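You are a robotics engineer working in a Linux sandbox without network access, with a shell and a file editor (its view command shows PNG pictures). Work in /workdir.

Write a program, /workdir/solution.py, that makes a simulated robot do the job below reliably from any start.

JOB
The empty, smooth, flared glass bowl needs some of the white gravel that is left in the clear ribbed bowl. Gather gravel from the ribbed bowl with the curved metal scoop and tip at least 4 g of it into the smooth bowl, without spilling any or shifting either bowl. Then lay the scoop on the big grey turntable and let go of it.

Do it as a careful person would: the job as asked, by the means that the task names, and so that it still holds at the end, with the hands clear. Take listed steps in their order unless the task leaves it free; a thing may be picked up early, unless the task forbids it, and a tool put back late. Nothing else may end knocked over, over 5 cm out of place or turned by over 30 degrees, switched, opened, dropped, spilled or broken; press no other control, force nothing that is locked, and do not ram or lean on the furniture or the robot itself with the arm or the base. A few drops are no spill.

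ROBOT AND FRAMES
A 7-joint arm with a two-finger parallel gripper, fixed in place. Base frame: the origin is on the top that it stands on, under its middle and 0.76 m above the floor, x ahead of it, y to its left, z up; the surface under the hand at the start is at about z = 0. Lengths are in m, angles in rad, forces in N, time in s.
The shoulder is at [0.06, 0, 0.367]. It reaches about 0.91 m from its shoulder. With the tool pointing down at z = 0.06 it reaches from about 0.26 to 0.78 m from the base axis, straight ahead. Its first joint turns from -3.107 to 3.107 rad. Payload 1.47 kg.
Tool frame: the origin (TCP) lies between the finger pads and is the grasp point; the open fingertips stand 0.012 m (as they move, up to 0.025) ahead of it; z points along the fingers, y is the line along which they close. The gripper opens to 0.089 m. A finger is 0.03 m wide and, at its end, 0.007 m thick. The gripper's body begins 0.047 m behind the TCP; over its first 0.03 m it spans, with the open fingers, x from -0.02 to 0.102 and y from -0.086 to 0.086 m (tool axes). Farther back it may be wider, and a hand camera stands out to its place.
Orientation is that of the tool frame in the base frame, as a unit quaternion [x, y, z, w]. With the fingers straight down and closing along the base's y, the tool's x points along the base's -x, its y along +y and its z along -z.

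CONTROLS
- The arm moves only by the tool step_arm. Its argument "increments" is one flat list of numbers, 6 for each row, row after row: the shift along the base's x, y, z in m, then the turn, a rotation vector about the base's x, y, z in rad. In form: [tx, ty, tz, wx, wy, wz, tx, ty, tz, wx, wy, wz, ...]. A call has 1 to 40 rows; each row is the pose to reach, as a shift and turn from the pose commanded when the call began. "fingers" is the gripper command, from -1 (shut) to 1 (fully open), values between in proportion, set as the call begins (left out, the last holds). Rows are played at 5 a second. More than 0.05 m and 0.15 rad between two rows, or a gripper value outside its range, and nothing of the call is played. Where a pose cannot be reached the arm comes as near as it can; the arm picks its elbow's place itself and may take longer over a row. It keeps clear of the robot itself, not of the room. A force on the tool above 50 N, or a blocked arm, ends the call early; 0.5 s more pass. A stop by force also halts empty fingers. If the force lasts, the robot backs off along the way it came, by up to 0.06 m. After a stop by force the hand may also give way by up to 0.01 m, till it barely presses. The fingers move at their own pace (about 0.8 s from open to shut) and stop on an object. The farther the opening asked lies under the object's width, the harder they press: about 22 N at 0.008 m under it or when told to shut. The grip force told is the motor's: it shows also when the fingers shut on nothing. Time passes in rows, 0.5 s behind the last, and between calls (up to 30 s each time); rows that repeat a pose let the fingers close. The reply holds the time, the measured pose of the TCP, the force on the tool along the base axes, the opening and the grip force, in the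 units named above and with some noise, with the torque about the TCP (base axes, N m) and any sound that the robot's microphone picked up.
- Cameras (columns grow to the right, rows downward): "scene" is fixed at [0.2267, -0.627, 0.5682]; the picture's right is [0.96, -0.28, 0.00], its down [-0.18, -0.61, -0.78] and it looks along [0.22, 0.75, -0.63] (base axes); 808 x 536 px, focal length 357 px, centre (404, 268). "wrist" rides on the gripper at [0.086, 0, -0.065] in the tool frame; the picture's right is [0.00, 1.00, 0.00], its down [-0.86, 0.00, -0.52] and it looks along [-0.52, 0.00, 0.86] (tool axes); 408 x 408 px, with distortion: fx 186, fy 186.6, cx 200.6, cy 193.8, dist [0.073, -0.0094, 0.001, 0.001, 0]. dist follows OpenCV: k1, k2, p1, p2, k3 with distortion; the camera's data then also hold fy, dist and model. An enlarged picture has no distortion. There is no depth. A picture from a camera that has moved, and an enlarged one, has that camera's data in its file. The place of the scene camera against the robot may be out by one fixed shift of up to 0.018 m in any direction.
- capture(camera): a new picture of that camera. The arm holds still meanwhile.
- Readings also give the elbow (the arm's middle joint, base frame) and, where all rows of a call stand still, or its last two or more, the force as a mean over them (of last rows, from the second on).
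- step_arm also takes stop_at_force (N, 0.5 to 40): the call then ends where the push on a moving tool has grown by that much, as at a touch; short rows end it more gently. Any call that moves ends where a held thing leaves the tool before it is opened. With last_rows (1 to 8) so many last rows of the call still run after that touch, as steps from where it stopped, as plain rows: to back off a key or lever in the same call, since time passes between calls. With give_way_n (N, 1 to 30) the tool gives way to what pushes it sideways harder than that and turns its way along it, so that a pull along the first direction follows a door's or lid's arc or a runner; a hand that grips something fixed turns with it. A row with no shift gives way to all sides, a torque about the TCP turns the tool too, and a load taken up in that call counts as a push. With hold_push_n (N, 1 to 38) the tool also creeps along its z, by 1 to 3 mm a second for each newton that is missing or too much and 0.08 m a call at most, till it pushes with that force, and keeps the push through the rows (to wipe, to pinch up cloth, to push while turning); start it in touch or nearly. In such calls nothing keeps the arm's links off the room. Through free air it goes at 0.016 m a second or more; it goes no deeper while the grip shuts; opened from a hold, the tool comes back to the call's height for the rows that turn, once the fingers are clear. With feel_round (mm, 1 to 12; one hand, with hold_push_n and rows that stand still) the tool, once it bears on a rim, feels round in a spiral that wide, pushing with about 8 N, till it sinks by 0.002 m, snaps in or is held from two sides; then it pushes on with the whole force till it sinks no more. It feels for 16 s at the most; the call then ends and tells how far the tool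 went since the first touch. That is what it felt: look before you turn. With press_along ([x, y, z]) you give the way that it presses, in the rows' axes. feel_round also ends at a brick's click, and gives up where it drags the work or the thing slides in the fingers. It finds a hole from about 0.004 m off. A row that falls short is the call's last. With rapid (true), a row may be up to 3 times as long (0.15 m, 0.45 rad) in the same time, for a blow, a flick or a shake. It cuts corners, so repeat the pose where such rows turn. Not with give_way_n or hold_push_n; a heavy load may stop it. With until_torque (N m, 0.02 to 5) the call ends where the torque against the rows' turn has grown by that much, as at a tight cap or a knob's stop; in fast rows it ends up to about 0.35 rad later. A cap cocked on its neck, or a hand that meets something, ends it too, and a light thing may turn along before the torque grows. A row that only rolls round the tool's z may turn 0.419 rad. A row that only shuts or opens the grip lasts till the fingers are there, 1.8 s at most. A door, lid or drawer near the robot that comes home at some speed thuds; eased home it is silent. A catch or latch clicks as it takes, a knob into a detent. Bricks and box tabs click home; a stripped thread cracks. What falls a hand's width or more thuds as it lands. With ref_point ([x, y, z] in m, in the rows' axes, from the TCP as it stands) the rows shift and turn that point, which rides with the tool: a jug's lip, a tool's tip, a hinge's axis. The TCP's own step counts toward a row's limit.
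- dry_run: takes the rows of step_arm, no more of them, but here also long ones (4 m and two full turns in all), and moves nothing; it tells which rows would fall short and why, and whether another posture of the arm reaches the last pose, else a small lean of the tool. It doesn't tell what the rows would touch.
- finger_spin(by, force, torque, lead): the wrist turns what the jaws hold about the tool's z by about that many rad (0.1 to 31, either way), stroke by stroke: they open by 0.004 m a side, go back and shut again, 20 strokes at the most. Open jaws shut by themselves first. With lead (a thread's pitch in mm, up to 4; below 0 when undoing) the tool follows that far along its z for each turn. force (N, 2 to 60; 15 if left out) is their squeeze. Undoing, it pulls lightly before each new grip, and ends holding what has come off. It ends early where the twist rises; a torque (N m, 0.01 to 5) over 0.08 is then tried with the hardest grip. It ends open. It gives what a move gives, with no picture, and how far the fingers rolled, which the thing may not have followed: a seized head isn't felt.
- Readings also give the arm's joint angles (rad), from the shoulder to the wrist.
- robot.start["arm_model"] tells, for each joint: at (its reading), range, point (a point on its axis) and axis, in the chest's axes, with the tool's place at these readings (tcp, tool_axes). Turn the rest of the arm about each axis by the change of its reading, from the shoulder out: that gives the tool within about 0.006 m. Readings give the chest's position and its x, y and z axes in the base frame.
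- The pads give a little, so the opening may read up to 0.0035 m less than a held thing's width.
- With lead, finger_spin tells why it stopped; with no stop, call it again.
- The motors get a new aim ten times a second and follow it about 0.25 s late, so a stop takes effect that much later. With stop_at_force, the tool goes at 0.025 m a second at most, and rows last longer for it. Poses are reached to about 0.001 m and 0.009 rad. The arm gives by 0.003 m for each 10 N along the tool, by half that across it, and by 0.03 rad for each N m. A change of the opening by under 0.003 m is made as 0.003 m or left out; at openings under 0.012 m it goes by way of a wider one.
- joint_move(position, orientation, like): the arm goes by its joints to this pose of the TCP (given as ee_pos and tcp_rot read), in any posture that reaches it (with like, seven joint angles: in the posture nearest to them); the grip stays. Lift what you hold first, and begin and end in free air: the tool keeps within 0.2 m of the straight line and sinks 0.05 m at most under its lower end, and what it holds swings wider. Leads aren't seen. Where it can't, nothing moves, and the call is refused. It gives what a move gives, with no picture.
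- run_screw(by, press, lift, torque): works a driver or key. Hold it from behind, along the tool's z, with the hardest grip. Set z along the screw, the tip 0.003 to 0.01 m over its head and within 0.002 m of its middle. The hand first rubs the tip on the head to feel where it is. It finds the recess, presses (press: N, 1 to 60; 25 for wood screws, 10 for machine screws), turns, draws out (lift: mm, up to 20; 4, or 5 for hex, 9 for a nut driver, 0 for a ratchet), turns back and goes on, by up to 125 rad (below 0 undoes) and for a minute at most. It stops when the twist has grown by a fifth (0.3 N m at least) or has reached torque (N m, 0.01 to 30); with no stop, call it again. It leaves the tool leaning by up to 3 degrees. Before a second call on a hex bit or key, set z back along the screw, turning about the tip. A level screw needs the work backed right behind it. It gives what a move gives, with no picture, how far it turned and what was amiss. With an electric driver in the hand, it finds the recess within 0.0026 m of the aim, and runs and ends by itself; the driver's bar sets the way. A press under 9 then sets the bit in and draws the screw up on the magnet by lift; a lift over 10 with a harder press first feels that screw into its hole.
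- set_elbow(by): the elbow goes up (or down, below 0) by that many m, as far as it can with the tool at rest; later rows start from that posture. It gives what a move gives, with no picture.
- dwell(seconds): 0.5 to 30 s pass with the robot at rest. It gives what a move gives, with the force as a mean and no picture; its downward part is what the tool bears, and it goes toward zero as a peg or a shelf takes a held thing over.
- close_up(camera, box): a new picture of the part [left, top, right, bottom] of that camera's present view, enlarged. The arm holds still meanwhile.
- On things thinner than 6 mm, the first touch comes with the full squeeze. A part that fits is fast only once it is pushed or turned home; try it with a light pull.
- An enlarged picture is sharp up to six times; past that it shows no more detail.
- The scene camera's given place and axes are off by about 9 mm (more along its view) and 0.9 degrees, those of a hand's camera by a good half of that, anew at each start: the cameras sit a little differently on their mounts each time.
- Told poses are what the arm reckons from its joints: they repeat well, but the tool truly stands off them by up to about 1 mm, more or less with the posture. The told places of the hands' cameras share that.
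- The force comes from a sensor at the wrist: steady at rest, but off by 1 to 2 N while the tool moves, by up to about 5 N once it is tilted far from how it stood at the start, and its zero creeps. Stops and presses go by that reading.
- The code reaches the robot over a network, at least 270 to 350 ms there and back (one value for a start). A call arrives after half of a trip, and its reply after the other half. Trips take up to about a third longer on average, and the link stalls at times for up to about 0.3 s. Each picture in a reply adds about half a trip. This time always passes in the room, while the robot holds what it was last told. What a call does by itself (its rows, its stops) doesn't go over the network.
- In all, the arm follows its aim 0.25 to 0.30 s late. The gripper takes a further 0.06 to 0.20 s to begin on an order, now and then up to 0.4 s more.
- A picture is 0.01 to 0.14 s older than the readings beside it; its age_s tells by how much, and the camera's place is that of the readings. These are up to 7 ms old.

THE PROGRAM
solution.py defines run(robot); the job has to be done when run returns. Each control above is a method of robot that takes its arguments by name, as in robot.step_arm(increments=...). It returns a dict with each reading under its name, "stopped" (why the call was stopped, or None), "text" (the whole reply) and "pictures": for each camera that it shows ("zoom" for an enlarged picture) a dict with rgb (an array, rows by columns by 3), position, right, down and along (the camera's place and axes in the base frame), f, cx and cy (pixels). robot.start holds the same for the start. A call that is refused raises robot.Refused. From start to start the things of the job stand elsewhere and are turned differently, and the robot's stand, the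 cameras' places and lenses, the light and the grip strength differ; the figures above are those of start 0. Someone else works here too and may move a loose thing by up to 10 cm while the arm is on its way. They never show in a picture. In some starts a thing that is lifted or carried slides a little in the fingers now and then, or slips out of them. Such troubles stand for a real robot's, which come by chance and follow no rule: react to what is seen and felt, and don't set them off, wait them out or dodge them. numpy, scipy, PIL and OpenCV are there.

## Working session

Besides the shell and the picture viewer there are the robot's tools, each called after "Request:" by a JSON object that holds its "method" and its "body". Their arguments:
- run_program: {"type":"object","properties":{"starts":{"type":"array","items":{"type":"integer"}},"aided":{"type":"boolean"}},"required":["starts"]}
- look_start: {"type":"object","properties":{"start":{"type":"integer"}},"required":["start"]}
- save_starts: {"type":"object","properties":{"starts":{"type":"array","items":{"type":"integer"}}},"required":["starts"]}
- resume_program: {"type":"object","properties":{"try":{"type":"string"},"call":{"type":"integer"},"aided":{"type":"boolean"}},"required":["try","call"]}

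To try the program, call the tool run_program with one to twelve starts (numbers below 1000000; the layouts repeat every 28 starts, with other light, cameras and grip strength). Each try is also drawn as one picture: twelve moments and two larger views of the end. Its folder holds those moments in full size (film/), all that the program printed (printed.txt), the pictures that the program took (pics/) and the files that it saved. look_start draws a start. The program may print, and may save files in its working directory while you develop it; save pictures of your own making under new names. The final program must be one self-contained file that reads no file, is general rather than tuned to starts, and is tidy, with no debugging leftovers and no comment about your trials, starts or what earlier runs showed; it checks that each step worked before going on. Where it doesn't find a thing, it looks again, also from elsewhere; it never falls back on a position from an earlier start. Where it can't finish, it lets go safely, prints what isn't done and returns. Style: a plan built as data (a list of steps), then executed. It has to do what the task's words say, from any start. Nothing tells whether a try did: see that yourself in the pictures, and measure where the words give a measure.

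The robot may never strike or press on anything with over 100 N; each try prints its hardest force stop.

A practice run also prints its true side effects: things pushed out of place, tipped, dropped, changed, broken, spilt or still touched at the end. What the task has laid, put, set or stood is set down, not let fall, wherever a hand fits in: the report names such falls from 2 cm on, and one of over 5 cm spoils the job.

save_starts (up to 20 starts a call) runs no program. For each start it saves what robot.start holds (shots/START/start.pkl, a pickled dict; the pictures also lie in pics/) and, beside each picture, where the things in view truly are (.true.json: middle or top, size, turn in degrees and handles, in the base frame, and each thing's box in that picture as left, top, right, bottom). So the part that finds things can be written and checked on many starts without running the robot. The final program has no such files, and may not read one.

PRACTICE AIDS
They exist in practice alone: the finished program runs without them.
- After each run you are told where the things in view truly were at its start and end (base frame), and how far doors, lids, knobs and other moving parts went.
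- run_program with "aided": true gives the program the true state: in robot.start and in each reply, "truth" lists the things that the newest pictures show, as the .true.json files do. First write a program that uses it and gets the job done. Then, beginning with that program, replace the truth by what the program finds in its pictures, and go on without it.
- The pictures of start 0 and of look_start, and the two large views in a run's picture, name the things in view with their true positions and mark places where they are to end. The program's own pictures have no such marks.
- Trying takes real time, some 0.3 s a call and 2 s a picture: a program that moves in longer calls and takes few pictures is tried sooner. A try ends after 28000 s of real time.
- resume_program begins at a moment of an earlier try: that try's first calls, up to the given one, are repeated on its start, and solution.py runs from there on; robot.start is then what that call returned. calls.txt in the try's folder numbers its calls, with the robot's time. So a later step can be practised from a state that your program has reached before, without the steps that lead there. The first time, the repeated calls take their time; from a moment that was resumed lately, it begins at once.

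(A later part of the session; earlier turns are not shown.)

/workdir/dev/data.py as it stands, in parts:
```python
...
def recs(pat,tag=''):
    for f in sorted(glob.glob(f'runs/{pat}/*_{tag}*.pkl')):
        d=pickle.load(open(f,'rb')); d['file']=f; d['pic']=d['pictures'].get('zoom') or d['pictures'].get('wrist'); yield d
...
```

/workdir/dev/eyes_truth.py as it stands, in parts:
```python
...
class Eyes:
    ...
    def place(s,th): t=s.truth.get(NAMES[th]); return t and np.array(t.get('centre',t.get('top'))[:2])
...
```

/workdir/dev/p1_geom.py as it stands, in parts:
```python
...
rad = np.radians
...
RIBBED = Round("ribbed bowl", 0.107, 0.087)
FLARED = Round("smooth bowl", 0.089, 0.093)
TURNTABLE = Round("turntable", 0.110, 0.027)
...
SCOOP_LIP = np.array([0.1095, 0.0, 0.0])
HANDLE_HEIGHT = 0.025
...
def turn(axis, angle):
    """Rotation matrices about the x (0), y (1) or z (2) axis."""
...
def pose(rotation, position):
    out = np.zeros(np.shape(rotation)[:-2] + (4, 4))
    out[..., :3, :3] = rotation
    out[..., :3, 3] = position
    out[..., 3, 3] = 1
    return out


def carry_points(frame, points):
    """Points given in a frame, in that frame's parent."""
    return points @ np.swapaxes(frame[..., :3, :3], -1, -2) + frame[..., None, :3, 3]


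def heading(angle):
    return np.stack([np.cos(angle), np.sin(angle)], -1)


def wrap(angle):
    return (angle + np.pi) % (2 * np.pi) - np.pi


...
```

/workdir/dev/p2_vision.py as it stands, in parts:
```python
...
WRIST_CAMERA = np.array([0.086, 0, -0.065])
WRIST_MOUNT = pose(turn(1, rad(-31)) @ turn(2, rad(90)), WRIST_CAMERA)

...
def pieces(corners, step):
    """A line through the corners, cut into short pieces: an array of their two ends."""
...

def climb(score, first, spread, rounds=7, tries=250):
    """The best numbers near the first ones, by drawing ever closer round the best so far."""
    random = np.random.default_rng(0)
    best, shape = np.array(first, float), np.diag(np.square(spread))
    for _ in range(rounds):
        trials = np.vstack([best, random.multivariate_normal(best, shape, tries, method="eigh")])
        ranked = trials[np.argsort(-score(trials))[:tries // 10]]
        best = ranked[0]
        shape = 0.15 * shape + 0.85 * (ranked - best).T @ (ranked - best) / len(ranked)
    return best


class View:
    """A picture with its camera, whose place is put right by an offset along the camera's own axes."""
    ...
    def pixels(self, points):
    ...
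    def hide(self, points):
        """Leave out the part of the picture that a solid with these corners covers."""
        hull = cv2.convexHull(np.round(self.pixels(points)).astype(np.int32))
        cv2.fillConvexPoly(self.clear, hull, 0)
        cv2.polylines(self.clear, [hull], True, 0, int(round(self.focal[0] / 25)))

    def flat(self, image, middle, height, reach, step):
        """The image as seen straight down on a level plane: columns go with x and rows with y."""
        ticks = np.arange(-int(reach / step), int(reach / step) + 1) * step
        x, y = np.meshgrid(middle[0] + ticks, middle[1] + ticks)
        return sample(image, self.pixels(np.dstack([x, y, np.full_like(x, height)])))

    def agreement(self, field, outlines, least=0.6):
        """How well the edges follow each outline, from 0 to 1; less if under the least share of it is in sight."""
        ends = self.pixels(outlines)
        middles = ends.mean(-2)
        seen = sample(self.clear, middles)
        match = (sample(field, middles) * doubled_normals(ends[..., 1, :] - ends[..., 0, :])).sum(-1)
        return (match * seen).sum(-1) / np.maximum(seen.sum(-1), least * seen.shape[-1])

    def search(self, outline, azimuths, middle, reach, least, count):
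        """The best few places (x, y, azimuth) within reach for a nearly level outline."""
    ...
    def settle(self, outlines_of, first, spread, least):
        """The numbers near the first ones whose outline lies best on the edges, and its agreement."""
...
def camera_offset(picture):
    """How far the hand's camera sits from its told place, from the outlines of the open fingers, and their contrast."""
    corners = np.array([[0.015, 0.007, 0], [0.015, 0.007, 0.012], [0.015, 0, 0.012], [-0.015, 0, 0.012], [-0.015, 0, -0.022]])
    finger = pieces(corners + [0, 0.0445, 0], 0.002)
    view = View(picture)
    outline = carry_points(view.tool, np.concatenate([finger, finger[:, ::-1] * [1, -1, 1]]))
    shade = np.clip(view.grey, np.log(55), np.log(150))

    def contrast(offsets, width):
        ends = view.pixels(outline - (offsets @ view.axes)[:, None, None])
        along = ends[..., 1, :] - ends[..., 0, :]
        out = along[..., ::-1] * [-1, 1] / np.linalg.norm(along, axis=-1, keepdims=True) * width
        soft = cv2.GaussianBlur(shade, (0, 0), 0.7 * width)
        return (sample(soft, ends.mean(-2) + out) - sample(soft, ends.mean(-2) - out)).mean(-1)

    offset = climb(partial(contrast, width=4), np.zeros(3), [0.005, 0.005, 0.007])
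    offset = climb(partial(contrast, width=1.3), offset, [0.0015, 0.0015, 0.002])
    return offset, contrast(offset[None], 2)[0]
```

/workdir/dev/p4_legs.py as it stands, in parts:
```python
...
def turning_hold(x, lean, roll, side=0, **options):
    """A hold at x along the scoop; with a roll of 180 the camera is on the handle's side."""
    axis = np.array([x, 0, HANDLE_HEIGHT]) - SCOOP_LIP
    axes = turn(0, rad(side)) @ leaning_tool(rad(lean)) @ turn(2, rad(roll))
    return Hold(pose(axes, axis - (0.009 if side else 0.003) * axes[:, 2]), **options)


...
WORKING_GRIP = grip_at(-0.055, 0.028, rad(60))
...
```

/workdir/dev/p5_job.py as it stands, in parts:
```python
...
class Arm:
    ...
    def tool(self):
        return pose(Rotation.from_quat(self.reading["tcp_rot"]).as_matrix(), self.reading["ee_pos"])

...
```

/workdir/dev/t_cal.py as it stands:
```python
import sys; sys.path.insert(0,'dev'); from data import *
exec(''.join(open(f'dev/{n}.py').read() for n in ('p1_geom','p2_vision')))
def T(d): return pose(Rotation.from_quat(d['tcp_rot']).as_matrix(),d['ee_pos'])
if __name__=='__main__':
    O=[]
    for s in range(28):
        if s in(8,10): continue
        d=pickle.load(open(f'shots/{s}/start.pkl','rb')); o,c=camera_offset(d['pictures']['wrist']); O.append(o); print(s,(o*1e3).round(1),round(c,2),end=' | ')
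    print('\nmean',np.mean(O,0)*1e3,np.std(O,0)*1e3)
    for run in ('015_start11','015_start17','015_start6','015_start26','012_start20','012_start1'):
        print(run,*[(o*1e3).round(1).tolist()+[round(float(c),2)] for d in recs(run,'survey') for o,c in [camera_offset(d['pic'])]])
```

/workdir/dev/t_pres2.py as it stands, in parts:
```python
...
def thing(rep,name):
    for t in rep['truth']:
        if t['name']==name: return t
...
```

```bash
cd /workdir; python - <<'E'
s=open('dev/p2_vision.py').read()
s=s.replace("rad(-31))","rad(-31.14))").replace("[0, 0.0445, 0]","[0, 0.0457, 0]")
s=s.replace('''    def flat(self''','''    def hide_hand(self, gap):
        tip = 0.025 - 0.013 * (gap / 0.089) ** 2
        for side in (-1, 1):
            for ys, zs in (((0, 0.011), (tip - 0.04, tip)), ((-0.004, 0.04), (-0.06, tip - 0.04))):
                self.hide(carry_points(self.tool, box((-0.015, 0.015), side * (gap / 2 + np.array(ys)), zs)))
        self.hide(carry_points(self.tool, box((-0.02, 0.06), (-0.09, 0.09), (-0.06, -0.047))))

    def flat(self''')
s=s.replace('''def climb(''','''def box(xs, ys, zs):
    return np.array([[x, y, z] for x in xs for y in ys for z in zs])


def mirrored(outline):
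    return np.concatenate([outline, outline[:, ::-1] * [1, -1, 1]])


def climb(''')
s=s.replace("np.concatenate([finger, finger[:, ::-1] * [1, -1, 1]])","mirrored(finger)")
s+='''

# ---------------------------------------------------------------- finding things

# Edges of the scoop about its handle's axis: the rim of the blade, and the sides of the handle.
BLADE_EDGES = mirrored(np.concatenate([
    pieces([[-0.0202, 0, 0.008], [-0.0202, 0.0353, 0.008]], 0.005),
    pieces([[-0.0202, 0.0353, 0.008], [0.03, 0.037, 0.0103], [0.06, 0.0373, 0.0066], [0.08, 0.0363, -0.0007],
            [0.094, 0.031, -0.0074], [0.1075, 0.012, -0.014], [0.1107, 0, -0.018]], 0.0058)]))
HANDLE_EDGES = mirrored(pieces([[-0.027, 0.007, 0], [-0.05, 0.007, 0], [-0.08, 0.0098, 0], [-0.1, 0.0095, 0],
                                [-0.1065, 0.007, 0], [-0.1095, 0, 0]], 0.0055))
LIP_FROM_AXIS = pose(np.eye(3), SCOOP_LIP - [0, 0, HANDLE_HEIGHT])


def rolled(angle):
    return pose(turn(0, angle), np.zeros(3))


def lying_scoop_edges(trials, height):
    """The edges of a scoop that lies at (x, y, azimuth, roll) on a top of this height."""
    axis = pose(turn(2, trials[:, 2]), np.c_[trials[:, :2], np.full(len(trials), height + HANDLE_HEIGHT)])[:, None]
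    return np.concatenate([carry_points(axis @ rolled(trials[:, None, 3]), BLADE_EDGES),
                           carry_points(axis, HANDLE_EDGES)], 1)


def find_scoop(view, middle, reach, height=0.0):
    """Likely places (x, y, azimuth) of the scoop, each with its agreement, the best first."""
    edges = partial(lying_scoop_edges, height=height)
    rough = view.search(edges(np.zeros((1, 4)))[0], rad(np.arange(0, 360, 6)), middle, reach, 0.6, count=5)
    found = [view.settle(edges, np.r_[first, 0], [0.007, 0.007, 0.06, 0.12], 0.6) for first in rough]
    return sorted(((place[:3], agreement) for place, agreement in found), key=lambda one: -one[1])


def axis_in_tool(trials):
    """The handle's axis in the tool frame, for a scoop that has slid by (ahead, up, droop, roll) in the working grip."""
    pivot = np.linalg.inv(WORKING_GRIP)[:3, :3]
    droop = pose(pivot @ turn(1, trials[:, 2]) @ pivot.T, trials[:, :2] @ pivot[:, [0, 2]].T)
    return droop @ np.linalg.inv(LIP_FROM_AXIS @ WORKING_GRIP) @ rolled(trials[:, 3])


def find_slide(view):
    """How the scoop has slid in the working grip, and the agreement."""
    def edges(trials):
        return carry_points((view.tool @ axis_in_tool(trials))[:, None], BLADE_EDGES)
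    found = [view.settle(edges, [0, 0, droop, roll], [0.003, 0.002, 0.05, 0.12], 0.6)
             for droop in (0, 0.15) for roll in (-0.2, 0.2)]
    return max(found, key=lambda one: one[1])


def rim_edges(trials, thing):
    ring = np.c_[thing.radius * heading(np.linspace(0, 2 * np.pi, 73)), np.full(73, thing.height)]
    return np.stack([ring[:-1], ring[1:]], 1) + np.c_[trials, np.zeros(len(trials))][:, None, None]


def roughness(view, place, height):
    """How grainy the middle of a round thing looks, or None if it is out of sight."""
    step = 0.002
    grey = view.flat(view.grey, place, height, 0.06, step)
    clear = cv2.erode(view.flat(view.clear, place, height, 0.06, step), np.ones((9, 9))) > 0.99
    grain = np.abs(cv2.GaussianBlur(grey, (0, 0), 0.6) - cv2.GaussianBlur(grey, (0, 0), 2.5))
    return np.median(grain[clear]) if clear.mean() > 0.25 else None


def find_round(view, thing, middle, reach, least=0.6):
    """Likely places of a round thing, each with its agreement, the best first."""
    edges = partial(rim_edges, thing=thing)
    rough = view.search(edges(np.zeros((1, 2)))[0], [0.0], middle, reach, least, count=4)
    found = [view.settle(edges, first[:2], [0.003, 0.003], least) for first in rough]
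    return sorted(found, key=lambda one: -one[1])
'''
open('dev/p2_vision.py','w').write(s)
s=open('dev/p4_legs.py').read()
s=s.replace("(0.009 if side else 0.003)","(0.009 if side else 0.007 if lean else 0.003)")
open('dev/p4_legs.py','w').write(s)
s=open('dev/t_cal.py').read().replace("('p1_geom','p2_vision')","('p1_geom','p3_plan','p4_legs','p2_vision')")
open('dev/t_cal.py','w').write(s)
E
python dev/t_cal.py | grep mean
cat > dev/t_find.py <<'E'
import sys,time; sys.path.insert(0,'dev'); from t_cal import *
NAMES={RIBBED:'ribbed bowl',FLARED:'flared bowl',TURNTABLE:'turntable'}
def tr(d,th):
    if th is None: t=d['known']['metal scoop']; az=rad(t['yaw'])+np.pi; return np.r_[np.array(t['handles'][0][:2])+.0655*heading(az),az]
    t=d['known'][NAMES[th]]; return np.array(t.get('centre',t.get('top'))[:2])
def fmt(v,F,t,th,n=2):
    out=''
    for p,a in F[:n]:
        r=th and roughness(v,p,.045 if th is RIBBED else .02)
        out+=' [%d %.2f%s]'%(np.linalg.norm(p[:2]-t[:2])*1e3,a,' r%.3f'%r if r else ' %ddeg'%np.degrees(wrap(p[2]-t[2])) if th is None else '')
    return out
if __name__=='__main__':
  for run in sys.argv[1:]:
    o=camera_offset(next(recs(run,'survey'))['pic'])[0]; rng=np.random.default_rng(0); held=None
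    for d in recs(run):
        tag=d['tag']; t0=time.time()
        if tag in('start','quad','inscoop','inbowl') or tag[0]=='z': continue
        v=View(d['pic'],o); out=''
        if tag=='survey':
            v.hide_hand(.089); mid=v.position[:2]
            for th in list(NAMES)+[None]:
                t=tr(d,th); F=find_round(v,th,mid,.6) if th else find_scoop(v,mid,.6)
                out+='\n     %s px%s'%(th.name[:4] if th else 'scoo',v.pixels(np.r_[t[:2],.05]).round())+fmt(v,F,t,th,3)
        elif tag in('scoop','sscoop'):
            v.hide_hand(.089); t=tr(d,None); out=fmt(v,find_scoop(v,t[:2]+rng.normal(size=2)*.02,.12,.027 if d['known']['metal scoop']['centre'][2]>.04 else 0),t,None)
        elif tag in('sribb','sflar','sturn'):
            th={'sribb':RIBBED,'sflar':FLARED,'sturn':TURNTABLE}[tag]; v.hide_hand(.089); t=tr(d,th); out=fmt(v,find_round(v,th,t,.04),t,th)
        elif tag in('inhand','roundribb','roundflar','roundturn','bowl'):
            sl,a=find_slide(v); out='slide %s %.2f'%((sl*[1e3,1e3,57.3,57.3]).round(1),a)
            ax=v.tool@axis_in_tool(sl[None])[0]; t=d['known']['metal scoop']; out+=' err %s'%((carry_points(ax,np.array([[-.0655,0,0]]))[0]-t['handles'][0])@ax[:3,:3]*1e3).round()
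            if tag!='inhand':
                th={'roundribb':RIBBED,'roundflar':FLARED,'roundturn':TURNTABLE,'bowl':FLARED}[tag]; v.hide_hand(.022); v.hide(carry_points(ax,BLADE_EDGES[:,0])); t=tr(d,th)
                out+=fmt(v,find_round(v,th,t+rng.normal(size=2)*.02,.13,.3),t,th)
        print(d['file'][5:],'%.1fs'%(time.time()-t0),out)
E
(OMP_NUM_THREADS=1 python dev/t_find.py 015_start11 015_start17 > /tmp/a.txt 2>&1 &  OMP_NUM_THREADS=1 python dev/t_find.py 015_start6 012_start20 > /tmp/b.txt 2>&1; wait); cat /tmp/a.txt /tmp/b.txt
```

```text
mean [-0.5334896  -1.1849079   0.81065331] [3.64910994 3.0806978  5.35275578]
015_start11/002_survey.pkl 3.4s 
     ribb px[403.  18.] [524 0.79 r0.003] [228 0.68 r0.007] [46 0.51 r0.054]
     smoo px[380. 124.] [0 0.91 r0.010] [191 0.63 r0.014] [287 0.44 r0.004]
     turn px[370. 243.] [339 0.86 r0.005] [550 0.57 r0.057] [550 0.57 r0.057]
     scoo px[267. 237.] [3 0.77 3deg] [607 0.59 -132deg] [649 0.51 -132deg]
015_start11/003_sflar.pkl 0.1s  [1 0.98 r0.016]
015_start11/004_sturn.pkl 0.1s  [12 0.41 r0.002] [13 0.31 r0.002]
015_start11/005_sscoop.pkl 0.8s  [3 0.82 1deg] [55 0.50 -178deg]
015_start11/006_survey.pkl 3.3s 
     ribb px[150.  25.] [6 0.82 r0.050] [6 0.82 r0.050] [521 0.74 r0.003]
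     smoo px[192. 117.] [4 0.81 r0.006] [185 0.74 r0.041] [185 0.74 r0.041]
     turn px[249. 216.] [542 0.76 r0.051] [576 0.70 r0.052] [576 0.70 r0.051]
     scoo px[165. 260.] [1 0.84 0deg] [773 0.67 -140deg] [45 0.65 -179deg]
015_start11/007_sflar.pkl 0.1s  [1 0.99 r0.008]
015_start11/008_sturn.pkl 0.3s  [11 0.40 r0.003] [10 0.34 r0.003]
015_start11/009_sscoop.pkl 0.8s  [2 0.93 1deg] [2 0.93 1deg]
015_start11/010_survey.pkl 3.3s 
     ribb px[539. 306.] [623 0.34 r0.009] [901 0.28 r0.009] [541 0.27 r0.006]
     smoo px[466. 339.] [575 0.40 r0.009] [710 0.31 r0.007] [906 0.26 r0.006]
     turn px[359. 388.] [709 0.37 r0.009] [725 0.33 r0.006] [525 0.30 r0.008]
     scoo px[315. 305.] [254 0.76 -137deg] [769 0.64 -138deg] [423 0.61 40deg]
015_start11/011_sscoop.pkl 0.8s  [151 0.38 49deg] [133 0.12 155deg]
015_start11/012_scoop.pkl 0.8s  [1 0.64 1deg] [100 0.51 -133deg]
015_start11/013_scoop.pkl 0.8s  [94 0.43 -131deg] [92 0.42 -133deg]
015_start11/014_scoop.pkl 0.8s  [2 0.86 0deg] [49 0.61 -178deg]
015_start11/015_scoop.pkl 0.8s  [1 0.88 1deg] [49 0.62 -178deg]
015_start11/016_inhand.pkl 0.3s slide [  4.8  -8.5  -2.7 -12.3] 0.63 err [ 5.  2. -8.]
015_start11/017_roundribb.pkl 0.6s slide [  6.7 -12.9  -3.6 -15.7] 0.73 err [  6.   3. -12.] [3 0.66] [50 0.48]
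015_start11/019_roundflar.pkl 0.6s slide [  6.7 -12.9  -3.6 -13.3] 0.74 err [  7.   2. -12.] [2 0.75] [2 0.75]
015_start11/021_bowl.pkl 0.6s slide [  6.  -16.2  -5.2 -11.2] 0.77 err [  5.   3. -16.] [3 0.95 r0.008] [59 0.34 r0.007]
015_start11/023_roundturn.pkl 0.6s slide [  5.3  -6.3   1.6 -15. ] 0.59 err [ 6.  1. -4.] [24 0.57] [8 0.52]
015_start11/024_scoop.pkl 1.0s  [3 0.77 -3deg] [85 0.46 -176deg]
015_start17/002_survey.pkl 3.4s 
     ribb px[98. 35.] [6 0.87 r0.055] [535 0.80 r0.002] [41 0.67 r0.051]
     smoo px[182. 117.] [1 0.75 r0.005] [225 0.69 r0.042] [281 0.52 r0.057]
     turn px[255. 201.] [569 0.72 r0.056] [325 0.68 r0.004] [607 0.62 r0.056]
     scoo px[138. 248.] [3 0.81 1deg] [43 0.62 -5deg] [89 0.58 165deg]
015_start17/003_sribb.pkl 0.1s  [7 0.90 r0.158]
015_start17/004_sflar.pkl 0.1s  [6 0.99 r0.007] [6 0.99 r0.007]
015_start17/005_sturn.pkl 0.1s  [14 0.40 r0.002]
015_start17/006_sscoop.pkl 0.8s  [3 0.94 0deg] [3 0.93 0deg]
015_start17/007_survey.pkl 3.4s 
     ribb px[ 77. 397.] [579 0.83 r0.002] [920 0.49 r0.006] [1026 0.45 r0.011]
     smoo px[142. 327.] [749 0.65 r0.012] [314 0.62 r0.003] [324 0.59 r0.002]
     turn px[218. 258.] [16 0.78 r0.002] [544 0.65 r0.011] [225 0.52]
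     scoo px[265. 370.] [949 0.56 141deg] [643 0.50 -168deg] [568 0.42 100deg]
015_start17/008_sturn.pkl 0.1s  [18 0.68 r0.003]
015_start17/009_survey.pkl 3.3s 
     ribb px[430.  62.] [256 0.65 r0.006] [527 0.57 r0.002] [48 0.50 r0.045]
     smoo px[387. 175.] [10 0.85 r0.010] [246 0.62 r0.003] [246 0.62 r0.003]
     turn px[342. 279.] [335 0.78 r0.005] [30 0.59 r0.002] [572 0.58]
     scoo px[240. 201.] [6 0.71 0deg] [468 0.62 -21deg] [299 0.54 154deg]
015_start17/010_sturn.pkl 0.2s  [21 0.53 r0.002] [21 0.53 r0.002]
015_start17/011_sscoop.pkl 0.8s  [4 0.92 0deg] [54 0.59 -179deg]
015_start17/012_scoop.pkl 0.8s  [3 0.85 0deg] [97 0.57 -22deg]
015_start17/013_scoop.pkl 0.8s  [3 0.83 0deg] [36 0.62 -4deg]
015_start17/014_scoop.pkl 0.7s  [4 0.74 0deg] [3 0.73 0deg]
015_start17/015_scoop.pkl 0.8s  [4 0.74 1deg] [48 0.65 -176deg]
015_start17/016_inhand.pkl 0.3s slide [ 4.2 -0.1 -1.2 -8.6] 0.90 err [4. 1. 1.]
015_start17/017_roundribb.pkl 0.6s slide [ 3.4 -0.4 -1.8 -7.8] 0.83 err [ 3. -1. -0.] [32 0.60] [5 0.60]
015_start17/019_roundflar.pkl 0.6s slide [ 2.2 -2.3  1.4 -3.7] 0.80 err [ 3. -0.  1.] [6 0.88] [6 0.88]
015_start17/021_bowl.pkl 0.6s slide [-2.1 -0.2 -1.1 -2.6] 0.96 err [ 3. -0.  3.] [3 0.97 r0.010] [60 0.49 r0.005]
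015_start17/023_roundturn.pkl 0.6s slide [-3.3 -0.2 -1.4 -2.7] 0.76 err [2. 1. 3.] [113 0.68 r0.004] [29 0.59]
015_start17/024_scoop.pkl 1.0s  [6 0.78 0deg] [33 0.50 171deg]
015_start6/002_survey.pkl 3.5s 
     ribb px[251. 225.] [488 0.79 r0.006] [5 0.78 r0.106] [487 0.75 r0.004]
     smoo px[329. 141.] [173 0.79 r0.009] [173 0.79 r0.009] [6 0.79 r0.009]
     turn px[432.  56.] [40 0.82 r0.003] [40 0.82 r0.003] [239 0.62 r0.003]
     scoo px[459. 165.] [672 0.66 63deg] [557 0.59 124deg] [529 0.58 92deg]
015_start6/003_sribb.pkl 0.1s  [3 0.97 r0.242]
015_start6/004_sflar.pkl 0.1s  [6 0.91 r0.013]
015_start6/005_survey.pkl 3.3s 
     ribb px[144. 258.] [535 0.78 r0.003] [2 0.71 r0.089] [2 0.71 r0.088]
     smoo px[162. 154.] [7 0.87 r0.006] [270 0.62 r0.083] [221 0.51 r0.003]
     turn px[194.  41.] [282 0.84 r0.006] [582 0.64 r0.091] [601 0.63 r0.093]
     scoo px[277. 115.] [6 0.79 0deg] [332 0.66 62deg] [510 0.61 67deg]
015_start6/006_sribb.pkl 0.1s  [4 0.68 r0.224] [13 0.29 r0.217]
015_start6/007_sflar.pkl 0.1s  [5 0.99 r0.007]
015_start6/008_sturn.pkl 0.1s  [20 0.43 r0.003]
015_start6/009_sscoop.pkl 0.8s  [5 0.86 0deg] [102 0.45 179deg]
015_start6/010_survey.pkl 3.3s 
     ribb px[319. 287.] [705 0.49 r0.021] [593 0.45 r0.003] [581 0.41 r0.015]
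     smoo px[432. 312.] [866 0.61 r0.032] [849 0.50 r0.031] [625 0.48 r0.007]
     turn px[540. 348.] [1129 0.59 r0.021] [1146 0.50 r0.011] [1149 0.47 r0.010]
     scoo px[462. 418.] [1231 0.64 -124deg] [1074 0.63 100deg] [844 0.58 -120deg]
015_start6/011_sribb.pkl 0.1s  [4 0.41]
015_start6/012_scoop.pkl 0.8s  [0 0.91 0deg] [50 0.46 179deg]
015_start6/013_scoop.pkl 0.8s  [40 0.66 174deg] [1 0.65 0deg]
015_start6/014_scoop.pkl 0.8s  [0 0.87 0deg] [93 0.74 0deg]
015_start6/015_scoop.pkl 0.8s  [0 0.93 0deg] [46 0.59 -176deg]
015_start6/016_scoop.pkl 0.8s  [1 0.87 1deg] [49 0.65 -176deg]
015_start6/017_scoop.pkl 0.8s  [1 0.89 0deg] [49 0.60 -177deg]
015_start6/018_inhand.pkl 0.3s slide [ 7.3 -7.9  0.4 19.3] 0.60 err [ 6. -2. -7.]
015_start6/019_roundribb.pkl 0.6s slide [  7.3 -10.   -2.8  12.5] 0.59 err [ 5. -2. -9.] [2 0.65] [2 0.65]
015_start6/021_roundflar.pkl 0.6s slide [ 7.4 -9.7 -1.5 19.2] 0.48 err [ 5. -3. -8.] [4 0.74] [105 0.37 r0.004]
015_start6/023_bowl.pkl 0.6s slide [  9.  -10.   -1.9  14.1] 0.65 err [ 8. -3. -9.] [2 0.95 r0.012] [112 0.50]
015_start6/025_roundturn.pkl 0.6s slide [ 5.7 -5.4  1.7 18.6] 0.54 err [ 5. -1. -4.] [10 0.51] [116 0.41]
015_start6/026_scoop.pkl 1.0s  [3 0.81 0deg] [3 0.80 0deg]
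012_start20/002_survey.pkl 3.3s 
     ribb px[138.  63.] [5 0.80 r0.073] [549 0.79 r0.002] [420 0.49 r0.030]
     smoo px[211. 151.] [6 0.92 r0.005] [420 0.59 r0.011] [253 0.57 r0.003]
     turn px[307. 213.] [313 0.83 r0.005] [25 0.64 r0.002] [15 0.64 r0.002]
     scoo px[235. 250.] [3 0.76 0deg] [114 0.62 1deg] [454 0.61 91deg]
012_start20/007_survey.pkl 3.3s 
     ribb px[-14.  19.] [396 0.57 r0.008] [396 0.57 r0.008] [323 0.50 r0.013]
     smoo px[106.  -2.] [3 0.55 r0.020] [503 0.53 r0.016] [461 0.53 r0.019]
     turn px[226. -79.] [821 0.59 r0.007] [821 0.59 r0.007] [799 0.54 r0.032]
     scoo px[221.  37.] [5 0.69 0deg] [552 0.68 85deg] [611 0.67 86deg]
012_start20/012_survey.pkl 3.3s 
     ribb px[157. 198.] [7 0.81 r0.070] [371 0.61 r0.007] [487 0.53 r0.003]
     smoo px[178. 294.] [567 0.64 r0.016] [9 0.56 r0.026] [305 0.54 r0.068]
     turn px[228. 387.] [922 0.69 r0.008] [922 0.69 r0.008] [602 0.51 r0.066]
     scoo px[152. 386.] [674 0.90 -1deg] [909 0.63 -177deg] [633 0.56 -169deg]
012_start20/017_scoop.pkl 0.7s  [1 0.84 0deg] [46 0.76 175deg]
012_start20/018_scoop.pkl 0.8s  [1 0.85 0deg] [40 0.71 177deg]
012_start20/019_roundribb.pkl 0.6s slide [  0.7 -13.    2.8 -16.3] 0.66 err [ 5.  2. -7.] [11 0.63] [11 0.63]
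012_start20/022_roundflar.pkl 0.6s slide [ -1.3 -17.9   6.8 -17. ] 0.63 err [ 6.  2. -7.] [4 0.67] [88 0.31]
012_start20/025_bowl.pkl 0.6s slide [ -1.2 -17.1   7.7 -15.3] 0.82 err [ 5.  2. -6.] [0 0.97 r0.019] [60 0.38 r0.013]
012_start20/027_roundturn.pkl 0.6s slide [ -0.7 -17.6   8.2 -18.8] 0.64 err [ 7.  2. -6.] [11 0.42] [100 0.40 r0.003]
012_start20/029_scoop.pkl 1.0s  [3 0.81 0deg] [49 0.44 -179deg]
```

```bash
cd /workdir; ls; ls dev; ls runs; wc -l dev/p*.py dev/eyes_truth.py
```

```text
dev
lay.py
pics
runs
shots
solution.py
start0
base.py
data.py
dbg.py
drv.py
dry.py
e1.py
e10.py
e2.py
e3.py
e4.py
e5.py
e6.py
e7.py
e8.py
e9.py
eyes_truth.py
fake.py
fit_scoop.py
kin.py
mont.py
ortho.py
p1_geom.py
p2_vision.py
p3_plan.py
p4_legs.py
p5_job.py
t_cal.py
t_find.py
t_kin.py
t_legs.py
t_pres.py
t_pres2.py
003_start25
004_start18
005_start20
006_start20
007_start20
008_start18
009_start20
010_start20
011_start20
012_start1
012_start11
012_start20
013_start20
014_start20
014_start26
015_start11
015_start17
015_start26
015_start6
  115 dev/p1_geom.py
  228 dev/p2_vision.py
  238 dev/p3_plan.py
  137 dev/p4_legs.py
  313 dev/p5_job.py
   41 dev/eyes_truth.py
 1072 total
```

```bash
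cd /workdir/dev; cat p1_geom.py p3_plan.py
```

```text
from dataclasses import dataclass, field
from functools import partial

import cv2
import numpy as np
from scipy.optimize import least_squares
from scipy.spatial.transform import Rotation

rad = np.radians


# ---------------------------------------------------------------- the things

@dataclass(frozen=True)
class Round:
    """A round thing, known by the circle of its rim."""
    name: str
    radius: float
    height: float


RIBBED = Round("ribbed bowl", 0.107, 0.087)
FLARED = Round("smooth bowl", 0.089, 0.093)
TURNTABLE = Round("turntable", 0.110, 0.027)

# Scoop frame: x from the handle to the lip, z up, origin under the middle of its length.
SCOOP_LIP = np.array([0.1095, 0.0, 0.0])
HANDLE_HEIGHT = 0.025


# ---------------------------------------------------------------- poses

def turn(axis, angle):
    """Rotation matrices about the x (0), y (1) or z (2) axis."""
    angle = np.asarray(angle, float)
    i, j = (axis + 1) % 3, (axis + 2) % 3
    out = np.zeros(angle.shape + (3, 3))
    out[..., axis, axis] = 1
    out[..., i, i] = out[..., j, j] = np.cos(angle)
    out[..., j, i] = np.sin(angle)
    out[..., i, j] = -np.sin(angle)
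    return out


def pose(rotation, position):
    out = np.zeros(np.shape(rotation)[:-2] + (4, 4))
    out[..., :3, :3] = rotation
    out[..., :3, 3] = position
    out[..., 3, 3] = 1
    return out


def carry_points(frame, points):
    """Points given in a frame, in that frame's parent."""
    return points @ np.swapaxes(frame[..., :3, :3], -1, -2) + frame[..., None, :3, 3]


def heading(angle):
    return np.stack([np.cos(angle), np.sin(angle)], -1)


def wrap(angle):
    return (angle + np.pi) % (2 * np.pi) - np.pi


def leaning_tool(lean):
    """Tool axes with the camera on the +x side and the fingers leaning that way from straight down."""
    return turn(1, -lean) @ np.diag([1.0, -1.0, -1.0])


def key_pose(key):
    """A key is (x, y, z, azimuth, forward tilt, leftward tilt): the pose of the scoop's lip."""
    key = np.asarray(key, float)
    side = np.arctan2(key[..., 5], key[..., 4])
    tilt = np.hypot(key[..., 4], key[..., 5])
    return pose(turn(2, key[..., 3] + side) @ turn(1, tilt) @ turn(2, -side), key[..., :3])


def grip_at(x, z, lean):
    """The tool's pose in the lip's frame when its TCP is at (x, z) of the scoop."""
    return pose(leaning_tool(lean), np.array([x, 0.0, z]) - SCOOP_LIP)


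def key_steps(keys, grip, shift, angle):
    """Tool poses along one or many lines of keys, no farther apart than shift and angle."""
    keys = np.asarray(keys, float)
    out = []
    for i in range(keys.shape[-2] - 1):
        a, b = keys[..., i, :], keys[..., i + 1, :]
        probe = key_pose([a + (b - a) * t for t in np.linspace(0, 1, 9)]) @ grip
        length = np.linalg.norm(np.diff(probe[..., :3, 3], axis=0), axis=-1).sum(0).max()
        length = max(length, np.linalg.norm((b - a)[..., :3], axis=-1).max())
        swing = np.linalg.norm((b - a)[..., 3:], axis=-1).max()
        count = max(1, int(np.ceil(max(length / shift, swing / angle))))
        out += [key_pose(a + (b - a) * k / count) @ grip for k in range(1, count + 1)]
    return out



def pose_key(frame):
    """The key of a pose of the lip."""
    up = frame[:3, 2]
    way, tilt = np.arctan2(up[1], up[0]), np.arccos(np.clip(up[2], -1, 1))
    level = turn(2, way) @ turn(1, -tilt) @ turn(2, -way) @ frame[:3, :3]
    azimuth = np.arctan2(level[1, 0], level[0, 0])
    return np.r_[frame[:3, 3], azimuth, tilt * heading(way - azimuth)]


def pose_steps(first, last, shift, angle):
    """Poses on the straight way from the first to the last, no farther apart than shift and angle."""
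    move = last[:3, 3] - first[:3, 3]
    spin = Rotation.from_matrix(last[:3, :3] @ first[:3, :3].T).as_rotvec()
    count = max(1, int(np.ceil(max(np.linalg.norm(move) / shift, np.linalg.norm(spin) / angle))))
    return [pose(Rotation.from_rotvec(share * spin).as_matrix() @ first[:3, :3], first[:3, 3] + share * move)
            for share in np.arange(1, count + 1) / count]

# ---------------------------------------------------------------- the arm and the room

# Balls (x, y, z, radius) in the tool frame that cover the hand, its camera and the last link.
HAND_BALLS = np.array([
    [0, 0.03, -0.07, 0.026], [0, -0.03, -0.07, 0.026], [0, 0, -0.115, 0.045],
    [-0.043, 0, -0.118, 0.03], [0.092, 0, -0.075, 0.025],
    [0, 0, -0.165, 0.05], [0, 0, -0.24, 0.058]])
CAMERA_BALL = 4
FINGER_BALLS = np.array([[0, side * y, z, 0.025] for side in (-1, 1) for y, z in ((0.035, 0), (0.06, -0.045))])
WRIST_RADIUS = 0.058
LINK_RADIUS = 0.065


def gap_to_segment(points, a, b):
    ab = (b - a)[:, None]
    t = np.clip(((points - a[:, None]) * ab).sum(-1) / (ab * ab).sum(-1), 0, 1)
    return np.linalg.norm(points - a[:, None] - t[..., None] * ab, axis=-1)


def gap_to_prism(side, above):
    """Distance to an upright solid, from how far a point is beside it and above it."""
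    return np.hypot(np.maximum(side, 0), np.maximum(above, 0)) + np.minimum(np.maximum(side, above), 0)


class Room:
    """What the arm has to keep off: its stand, the table, the round things and the clutter behind them."""

    def __init__(self, places, scene_camera):
        self.places = places
        self.scene_camera = scene_camera
        self.row = None
        if RIBBED in places and TURNTABLE in places:
            along = places[TURNTABLE] - places[RIBBED]
            along = along / np.linalg.norm(along)
            back = np.array([-along[1], along[0]])
            self.row = (places[TURNTABLE], along, back * np.sign(back @ places[TURNTABLE]))

    def stand_gap(self, points):
        x, y, z = np.moveaxis(points, -1, 0)
        plate = gap_to_prism(gap_to_prism(np.abs(x) - 0.14, np.abs(y - 0.045) - 0.17), z - 0.1)
        return np.minimum(plate, np.hypot(x + 0.1, y - 0.17) - 0.035)

    def gap_on_table(self, points):
        """How far points on the table are from the things, the stand and the bounds of the free strip."""
        xy = points[..., :2]
        origin, along, back = self.row
        behind = (xy - origin) @ back
        gaps = [np.linalg.norm(xy - place, axis=-1) - thing.radius for thing, place in self.places.items()]
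        return np.min(gaps + [self.stand_gap(points), 0.42 + behind, -behind, 0.16 - (xy - origin) @ along], axis=0)

    def gap(self, points):
        xy, z = points[..., :2], points[..., 2]
        gaps = [z, self.stand_gap(points), np.linalg.norm(points - self.scene_camera, axis=-1) - 0.06]
        for thing, place in self.places.items():
            gaps.append(gap_to_prism(np.linalg.norm(xy - place, axis=-1) - thing.radius, z - thing.height))
        if self.row is None:
            far = np.linalg.norm(xy, axis=-1)
            gaps += [z - 0.25, gap_to_prism(0.55 - far, z - 0.42), 0.69 - far]
        else:
            origin, along, back = self.row
            past, behind = (xy - origin) @ along, (xy - origin) @ back
            gaps += [gap_to_prism(0.12 - behind, z - 0.13), gap_to_prism(0.16 - behind, z - 0.24),
                     gap_to_prism(0.13 - past, z - 0.05), 0.42 - behind,
                     gap_to_prism(gap_to_prism(0.1 - behind, 0.2 - past), z - 0.45)]
        return np.min(gaps, axis=0)


class Kinematics:
    """The arm's model, for many postures at once. It follows a path with the least joint motion."""

    def __init__(self, start):
        model = start["arm_model"]
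        chest = pose(np.array(start["chest axes"]).T, start["chest position"])
        self.zero = np.array(model["at"])
        self.low, self.high = np.array(model["range"]).T
        self.points = carry_points(chest, np.array(model["point"]))
        self.axes = np.array(model["axis"]) @ chest[:3, :3].T
        self.axes /= np.linalg.norm(self.axes, axis=1, keepdims=True)
        self.cross = np.swapaxes(np.cross(self.axes[:, None], np.eye(3)), 1, 2)
        self.tool = chest @ pose(Rotation.from_matrix(np.array(model["tool_axes"]).T).as_matrix(), model["tcp"])

    def forward(self, joints):
        angle = (joints - self.zero)[..., None, None]
        spins = np.eye(3) + np.sin(angle) * self.cross + (1 - np.cos(angle)) * (self.cross @ self.cross)
        rotation, shift = np.tile(np.eye(3), (len(joints), 1, 1)), np.zeros((len(joints), 3))
        points, axes = [], []
        for i in range(7):
            points.append(rotation @ self.points[i] + shift)
            axes.append(rotation @ self.axes[i])
            rotation = rotation @ spins[:, i]
            shift = points[-1] - rotation @ self.points[i]
        return pose(rotation, shift) @ self.tool, np.stack(points, 1), np.stack(axes, 1)

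    @staticmethod
    def miss(tool, aim):
        spin = aim[..., :3, :3] @ np.swapaxes(tool[:, :3, :3], 1, 2)
        axis = np.stack([spin[:, 2, 1] - spin[:, 1, 2], spin[:, 0, 2] - spin[:, 2, 0], spin[:, 1, 0] - spin[:, 0, 1]], 1)
        size = np.linalg.norm(axis, axis=1, keepdims=True) + 1e-9
        angle = np.arctan2(size, np.trace(spin, axis1=1, axis2=2)[:, None] - 1)
        return np.concatenate([aim[..., :3, 3] - tool[:, :3, 3], 0.3 * angle * axis / size], 1)

    def approach(self, joints, aim, rounds):
        for _ in range(rounds):
            tool, points, axes = self.forward(joints)
            jacobian = np.concatenate([np.cross(axes, tool[:, None, :3, 3] - points), 0.3 * axes], 2)
            square = np.swapaxes(jacobian, 1, 2) @ jacobian + 1e-4 * np.eye(6)
            step = (jacobian @ np.linalg.solve(square, self.miss(tool, aim)[..., None]))[..., 0]
            step /= np.maximum(1, np.abs(step).max(1, keepdims=True) / 0.5)
            joints = np.clip(joints + step, self.low, self.high)
        return joints

    def ease(self, joints, aim, room):
        """How much room to spare each posture has at the aim: 0 is none, 1 is plenty."""
        tool, points, axes = self.forward(joints)
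        shoulder, elbow, wrist = points[:, 1], points[:, 3], points[:, 5]
        ends = np.concatenate([carry_points(tool, HAND_BALLS[:, :3]),
                               np.stack([wrist + 0.03 * axes[:, 5], wrist - 0.03 * axes[:, 5]], 1)], 1)
        radii = np.r_[HAND_BALLS[:, 3], WRIST_RADIUS, WRIST_RADIUS]
        links = np.stack([elbow + t * (wrist - elbow) for t in (0, 0.25, 0.5, 0.75)], 1)
        foot = shoulder - [0, 0, 0.27]
        own = np.minimum(gap_to_segment(ends, foot, shoulder), gap_to_segment(ends, shoulder, elbow))
        forearm = gap_to_segment(ends[:, [CAMERA_BALL]], elbow, wrist)[:, 0]
        return np.min([
            (room.gap(ends) - radii).min(1) / 0.02,
            (room.gap(links).min(1) - LINK_RADIUS) / 0.05,
            ((own - radii).min(1) - 0.085) / 0.04,
            (gap_to_segment(links[:, 2:], foot, shoulder).min(1) - 0.085 - LINK_RADIUS) / 0.04,
            (forearm - 0.085) / 0.03,
            (np.minimum(joints - self.low, self.high - joints).min(1) - 0.08) / 0.3,
            (joints[:, 3] - 0.6) / 0.35,
            (elbow[:, 2] - 0.33) / 0.08,
            (0.003 - np.linalg.norm(self.miss(tool, aim), axis=1)) / 0.002], axis=0)

    def free_ease(self, joints, room, load):
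        """The ease in free air, where the balls that stand for the fingers or their load count too."""
        tool, points, _ = self.forward(joints)
        balls = carry_points(tool, load[:, :3])
        shoulder, elbow, wrist = points[:, 1], points[:, 3], points[:, 5]
        own = np.min([gap_to_segment(balls, a, b) for a, b in
                      ((shoulder - [0, 0, 0.27], shoulder), (shoulder, elbow), (elbow, wrist))], axis=0)
        return np.min([self.ease(joints, tool, room), ((room.gap(balls) - load[:, 3]).min(1) - 0.02) / 0.03,
                       ((own - load[:, 3]).min(1) - 0.09) / 0.04], axis=0)

    def line_ease(self, first, last, room, load):
        """The least ease on straight lines in joint space; a tight end doesn't count against its line."""
        first, last = np.broadcast_arrays(first, last)
        share = np.linspace(0, 1, int(np.abs(last - first).max() / 0.12) + 3)[:, None, None]
        ease = self.free_ease((first + share * (last - first)).reshape(-1, 7), room, load).reshape(len(share), -1)
        return (ease + np.maximum(0, 0.4 - np.minimum(ease[0], ease[-1]))).min(0)

    def way(self, first, last, room, load):
        """Postures that lead from the first to the last one, straight or by way of a high one."""
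        if self.line_ease(first[None], last[None], room, load)[0] > 0.2:
            return [last]
        random = np.random.default_rng(1)
        vias = first + random.uniform(0.2, 0.8, (1500, 1)) * (last - first)
        vias += random.normal(size=(1500, 7)) * random.uniform(0.1, 0.9, (1500, 1))
        vias = vias[self.free_ease(vias, room, load) > 0.7]
        vias = vias[np.argsort(np.linalg.norm(vias - first, axis=1) + np.linalg.norm(vias - last, axis=1))]
        for some in (vias[:40], vias[40:160]):
            if len(some):
                clear = np.minimum(self.line_ease(first, some, room, load), self.line_ease(some, last, room, load))
                if clear.max() > 0.2:
                    return [some[np.argmax(clear > 0.2)], last]
        return None

    def follow(self, joints, aims, room):
        """The last postures, the least ease on the way, and how far the joints went."""
        ease, travel = np.full(len(joints), np.inf), np.zeros(len(joints))
        for aim in aims:
            moved = self.approach(joints, aim, 2)
            step = np.abs(moved - joints).max(1)
            joints, travel = moved, travel + step
            ease = np.min([ease, self.ease(joints, aim, room), (0.6 - step) / 0.25], axis=0)
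        return joints, ease, travel

    def postures(self, aims, room, tries=40):
        """Distinct clear postures at each of the aims, with the index of their aim and their ease."""
        which = np.repeat(np.arange(len(aims)), tries)
        spread = np.random.default_rng(0).uniform(-1, 1, (len(which), 7))
        joints = np.array([0, 0.3, 0, 1.9, 0, 0.5, 0]) + spread * [0.9, 0.6, 1.2, 0.8, 2.8, 1.6, 2.8]
        joints[:, 0] += np.arctan2(aims[which, 1, 3], aims[which, 0, 3])
        joints = self.approach(np.clip(joints, self.low, self.high), aims[which], 25)
        ease = self.ease(joints, aims[which], room)
        keep = distinct(np.flatnonzero(ease > 0), ease, np.c_[which, np.round(joints / 0.7)])
        return joints[keep], which[keep], ease[keep]


def distinct(indices, worth, kinds):
    """The best index of each kind, best first."""
    indices = indices[np.argsort(-worth[indices], kind="stable")]
    return indices[np.sort(np.unique(kinds[indices], axis=0, return_index=True)[1])]


@dataclass
class Route:
    """A way through some legs: the first and last posture, and the choice and keys of each leg."""
    first: np.ndarray
    last: np.ndarray
    key: np.ndarray
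    ease: float
    cost: float = 0.0
    choices: tuple = ()
    legs: tuple = ()

    @property
    def worth(self):
        return min(self.ease, 1.0) - self.cost


def extend_routes(kinematics, room, grip, routes, leg, width=60):
    """Go on from each route by each option of a leg, and keep the best of those that are clear.

    leg(key) lists its options as (choice, cost, keys), all with the same number of keys.
    """
    options = [(route, *option) for route in routes for option in leg(route.key)]
    if not options:
        return []
    keys = np.array([np.vstack([route.key, line]) for route, _, _, line in options])
    joints = np.array([route.last for route, *_ in options])
    ease, travel = np.array([route.ease for route, *_ in options]), np.zeros(len(options))
    alive = np.arange(len(options))
    for i in range(keys.shape[1] - 1):
        aims = key_steps(keys[alive, i:i + 2], grip, 0.05, 0.16)
        joints[alive], spare, moved = kinematics.follow(joints[alive], aims, room)
        ease[alive] = np.minimum(ease[alive], spare)
        travel[alive] += moved
        alive = alive[ease[alive] > 0]
        if not len(alive):
            return []
    longer = [Route(route.first, joints[i], keys[i, -1], ease[i], route.cost + cost + 0.015 * travel[i],
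                    route.choices + (choice,), route.legs + (keys[i],))
              for i in alive for route, choice, cost, _ in [options[i]]]
    kinds = np.c_[np.round(keys[alive, -1, 3:] / 0.1), np.round(joints[alive] / 0.7)]
    best = distinct(np.arange(len(longer)), np.array([route.worth for route in longer]), kinds)
    return [longer[i] for i in best[:width]]
```

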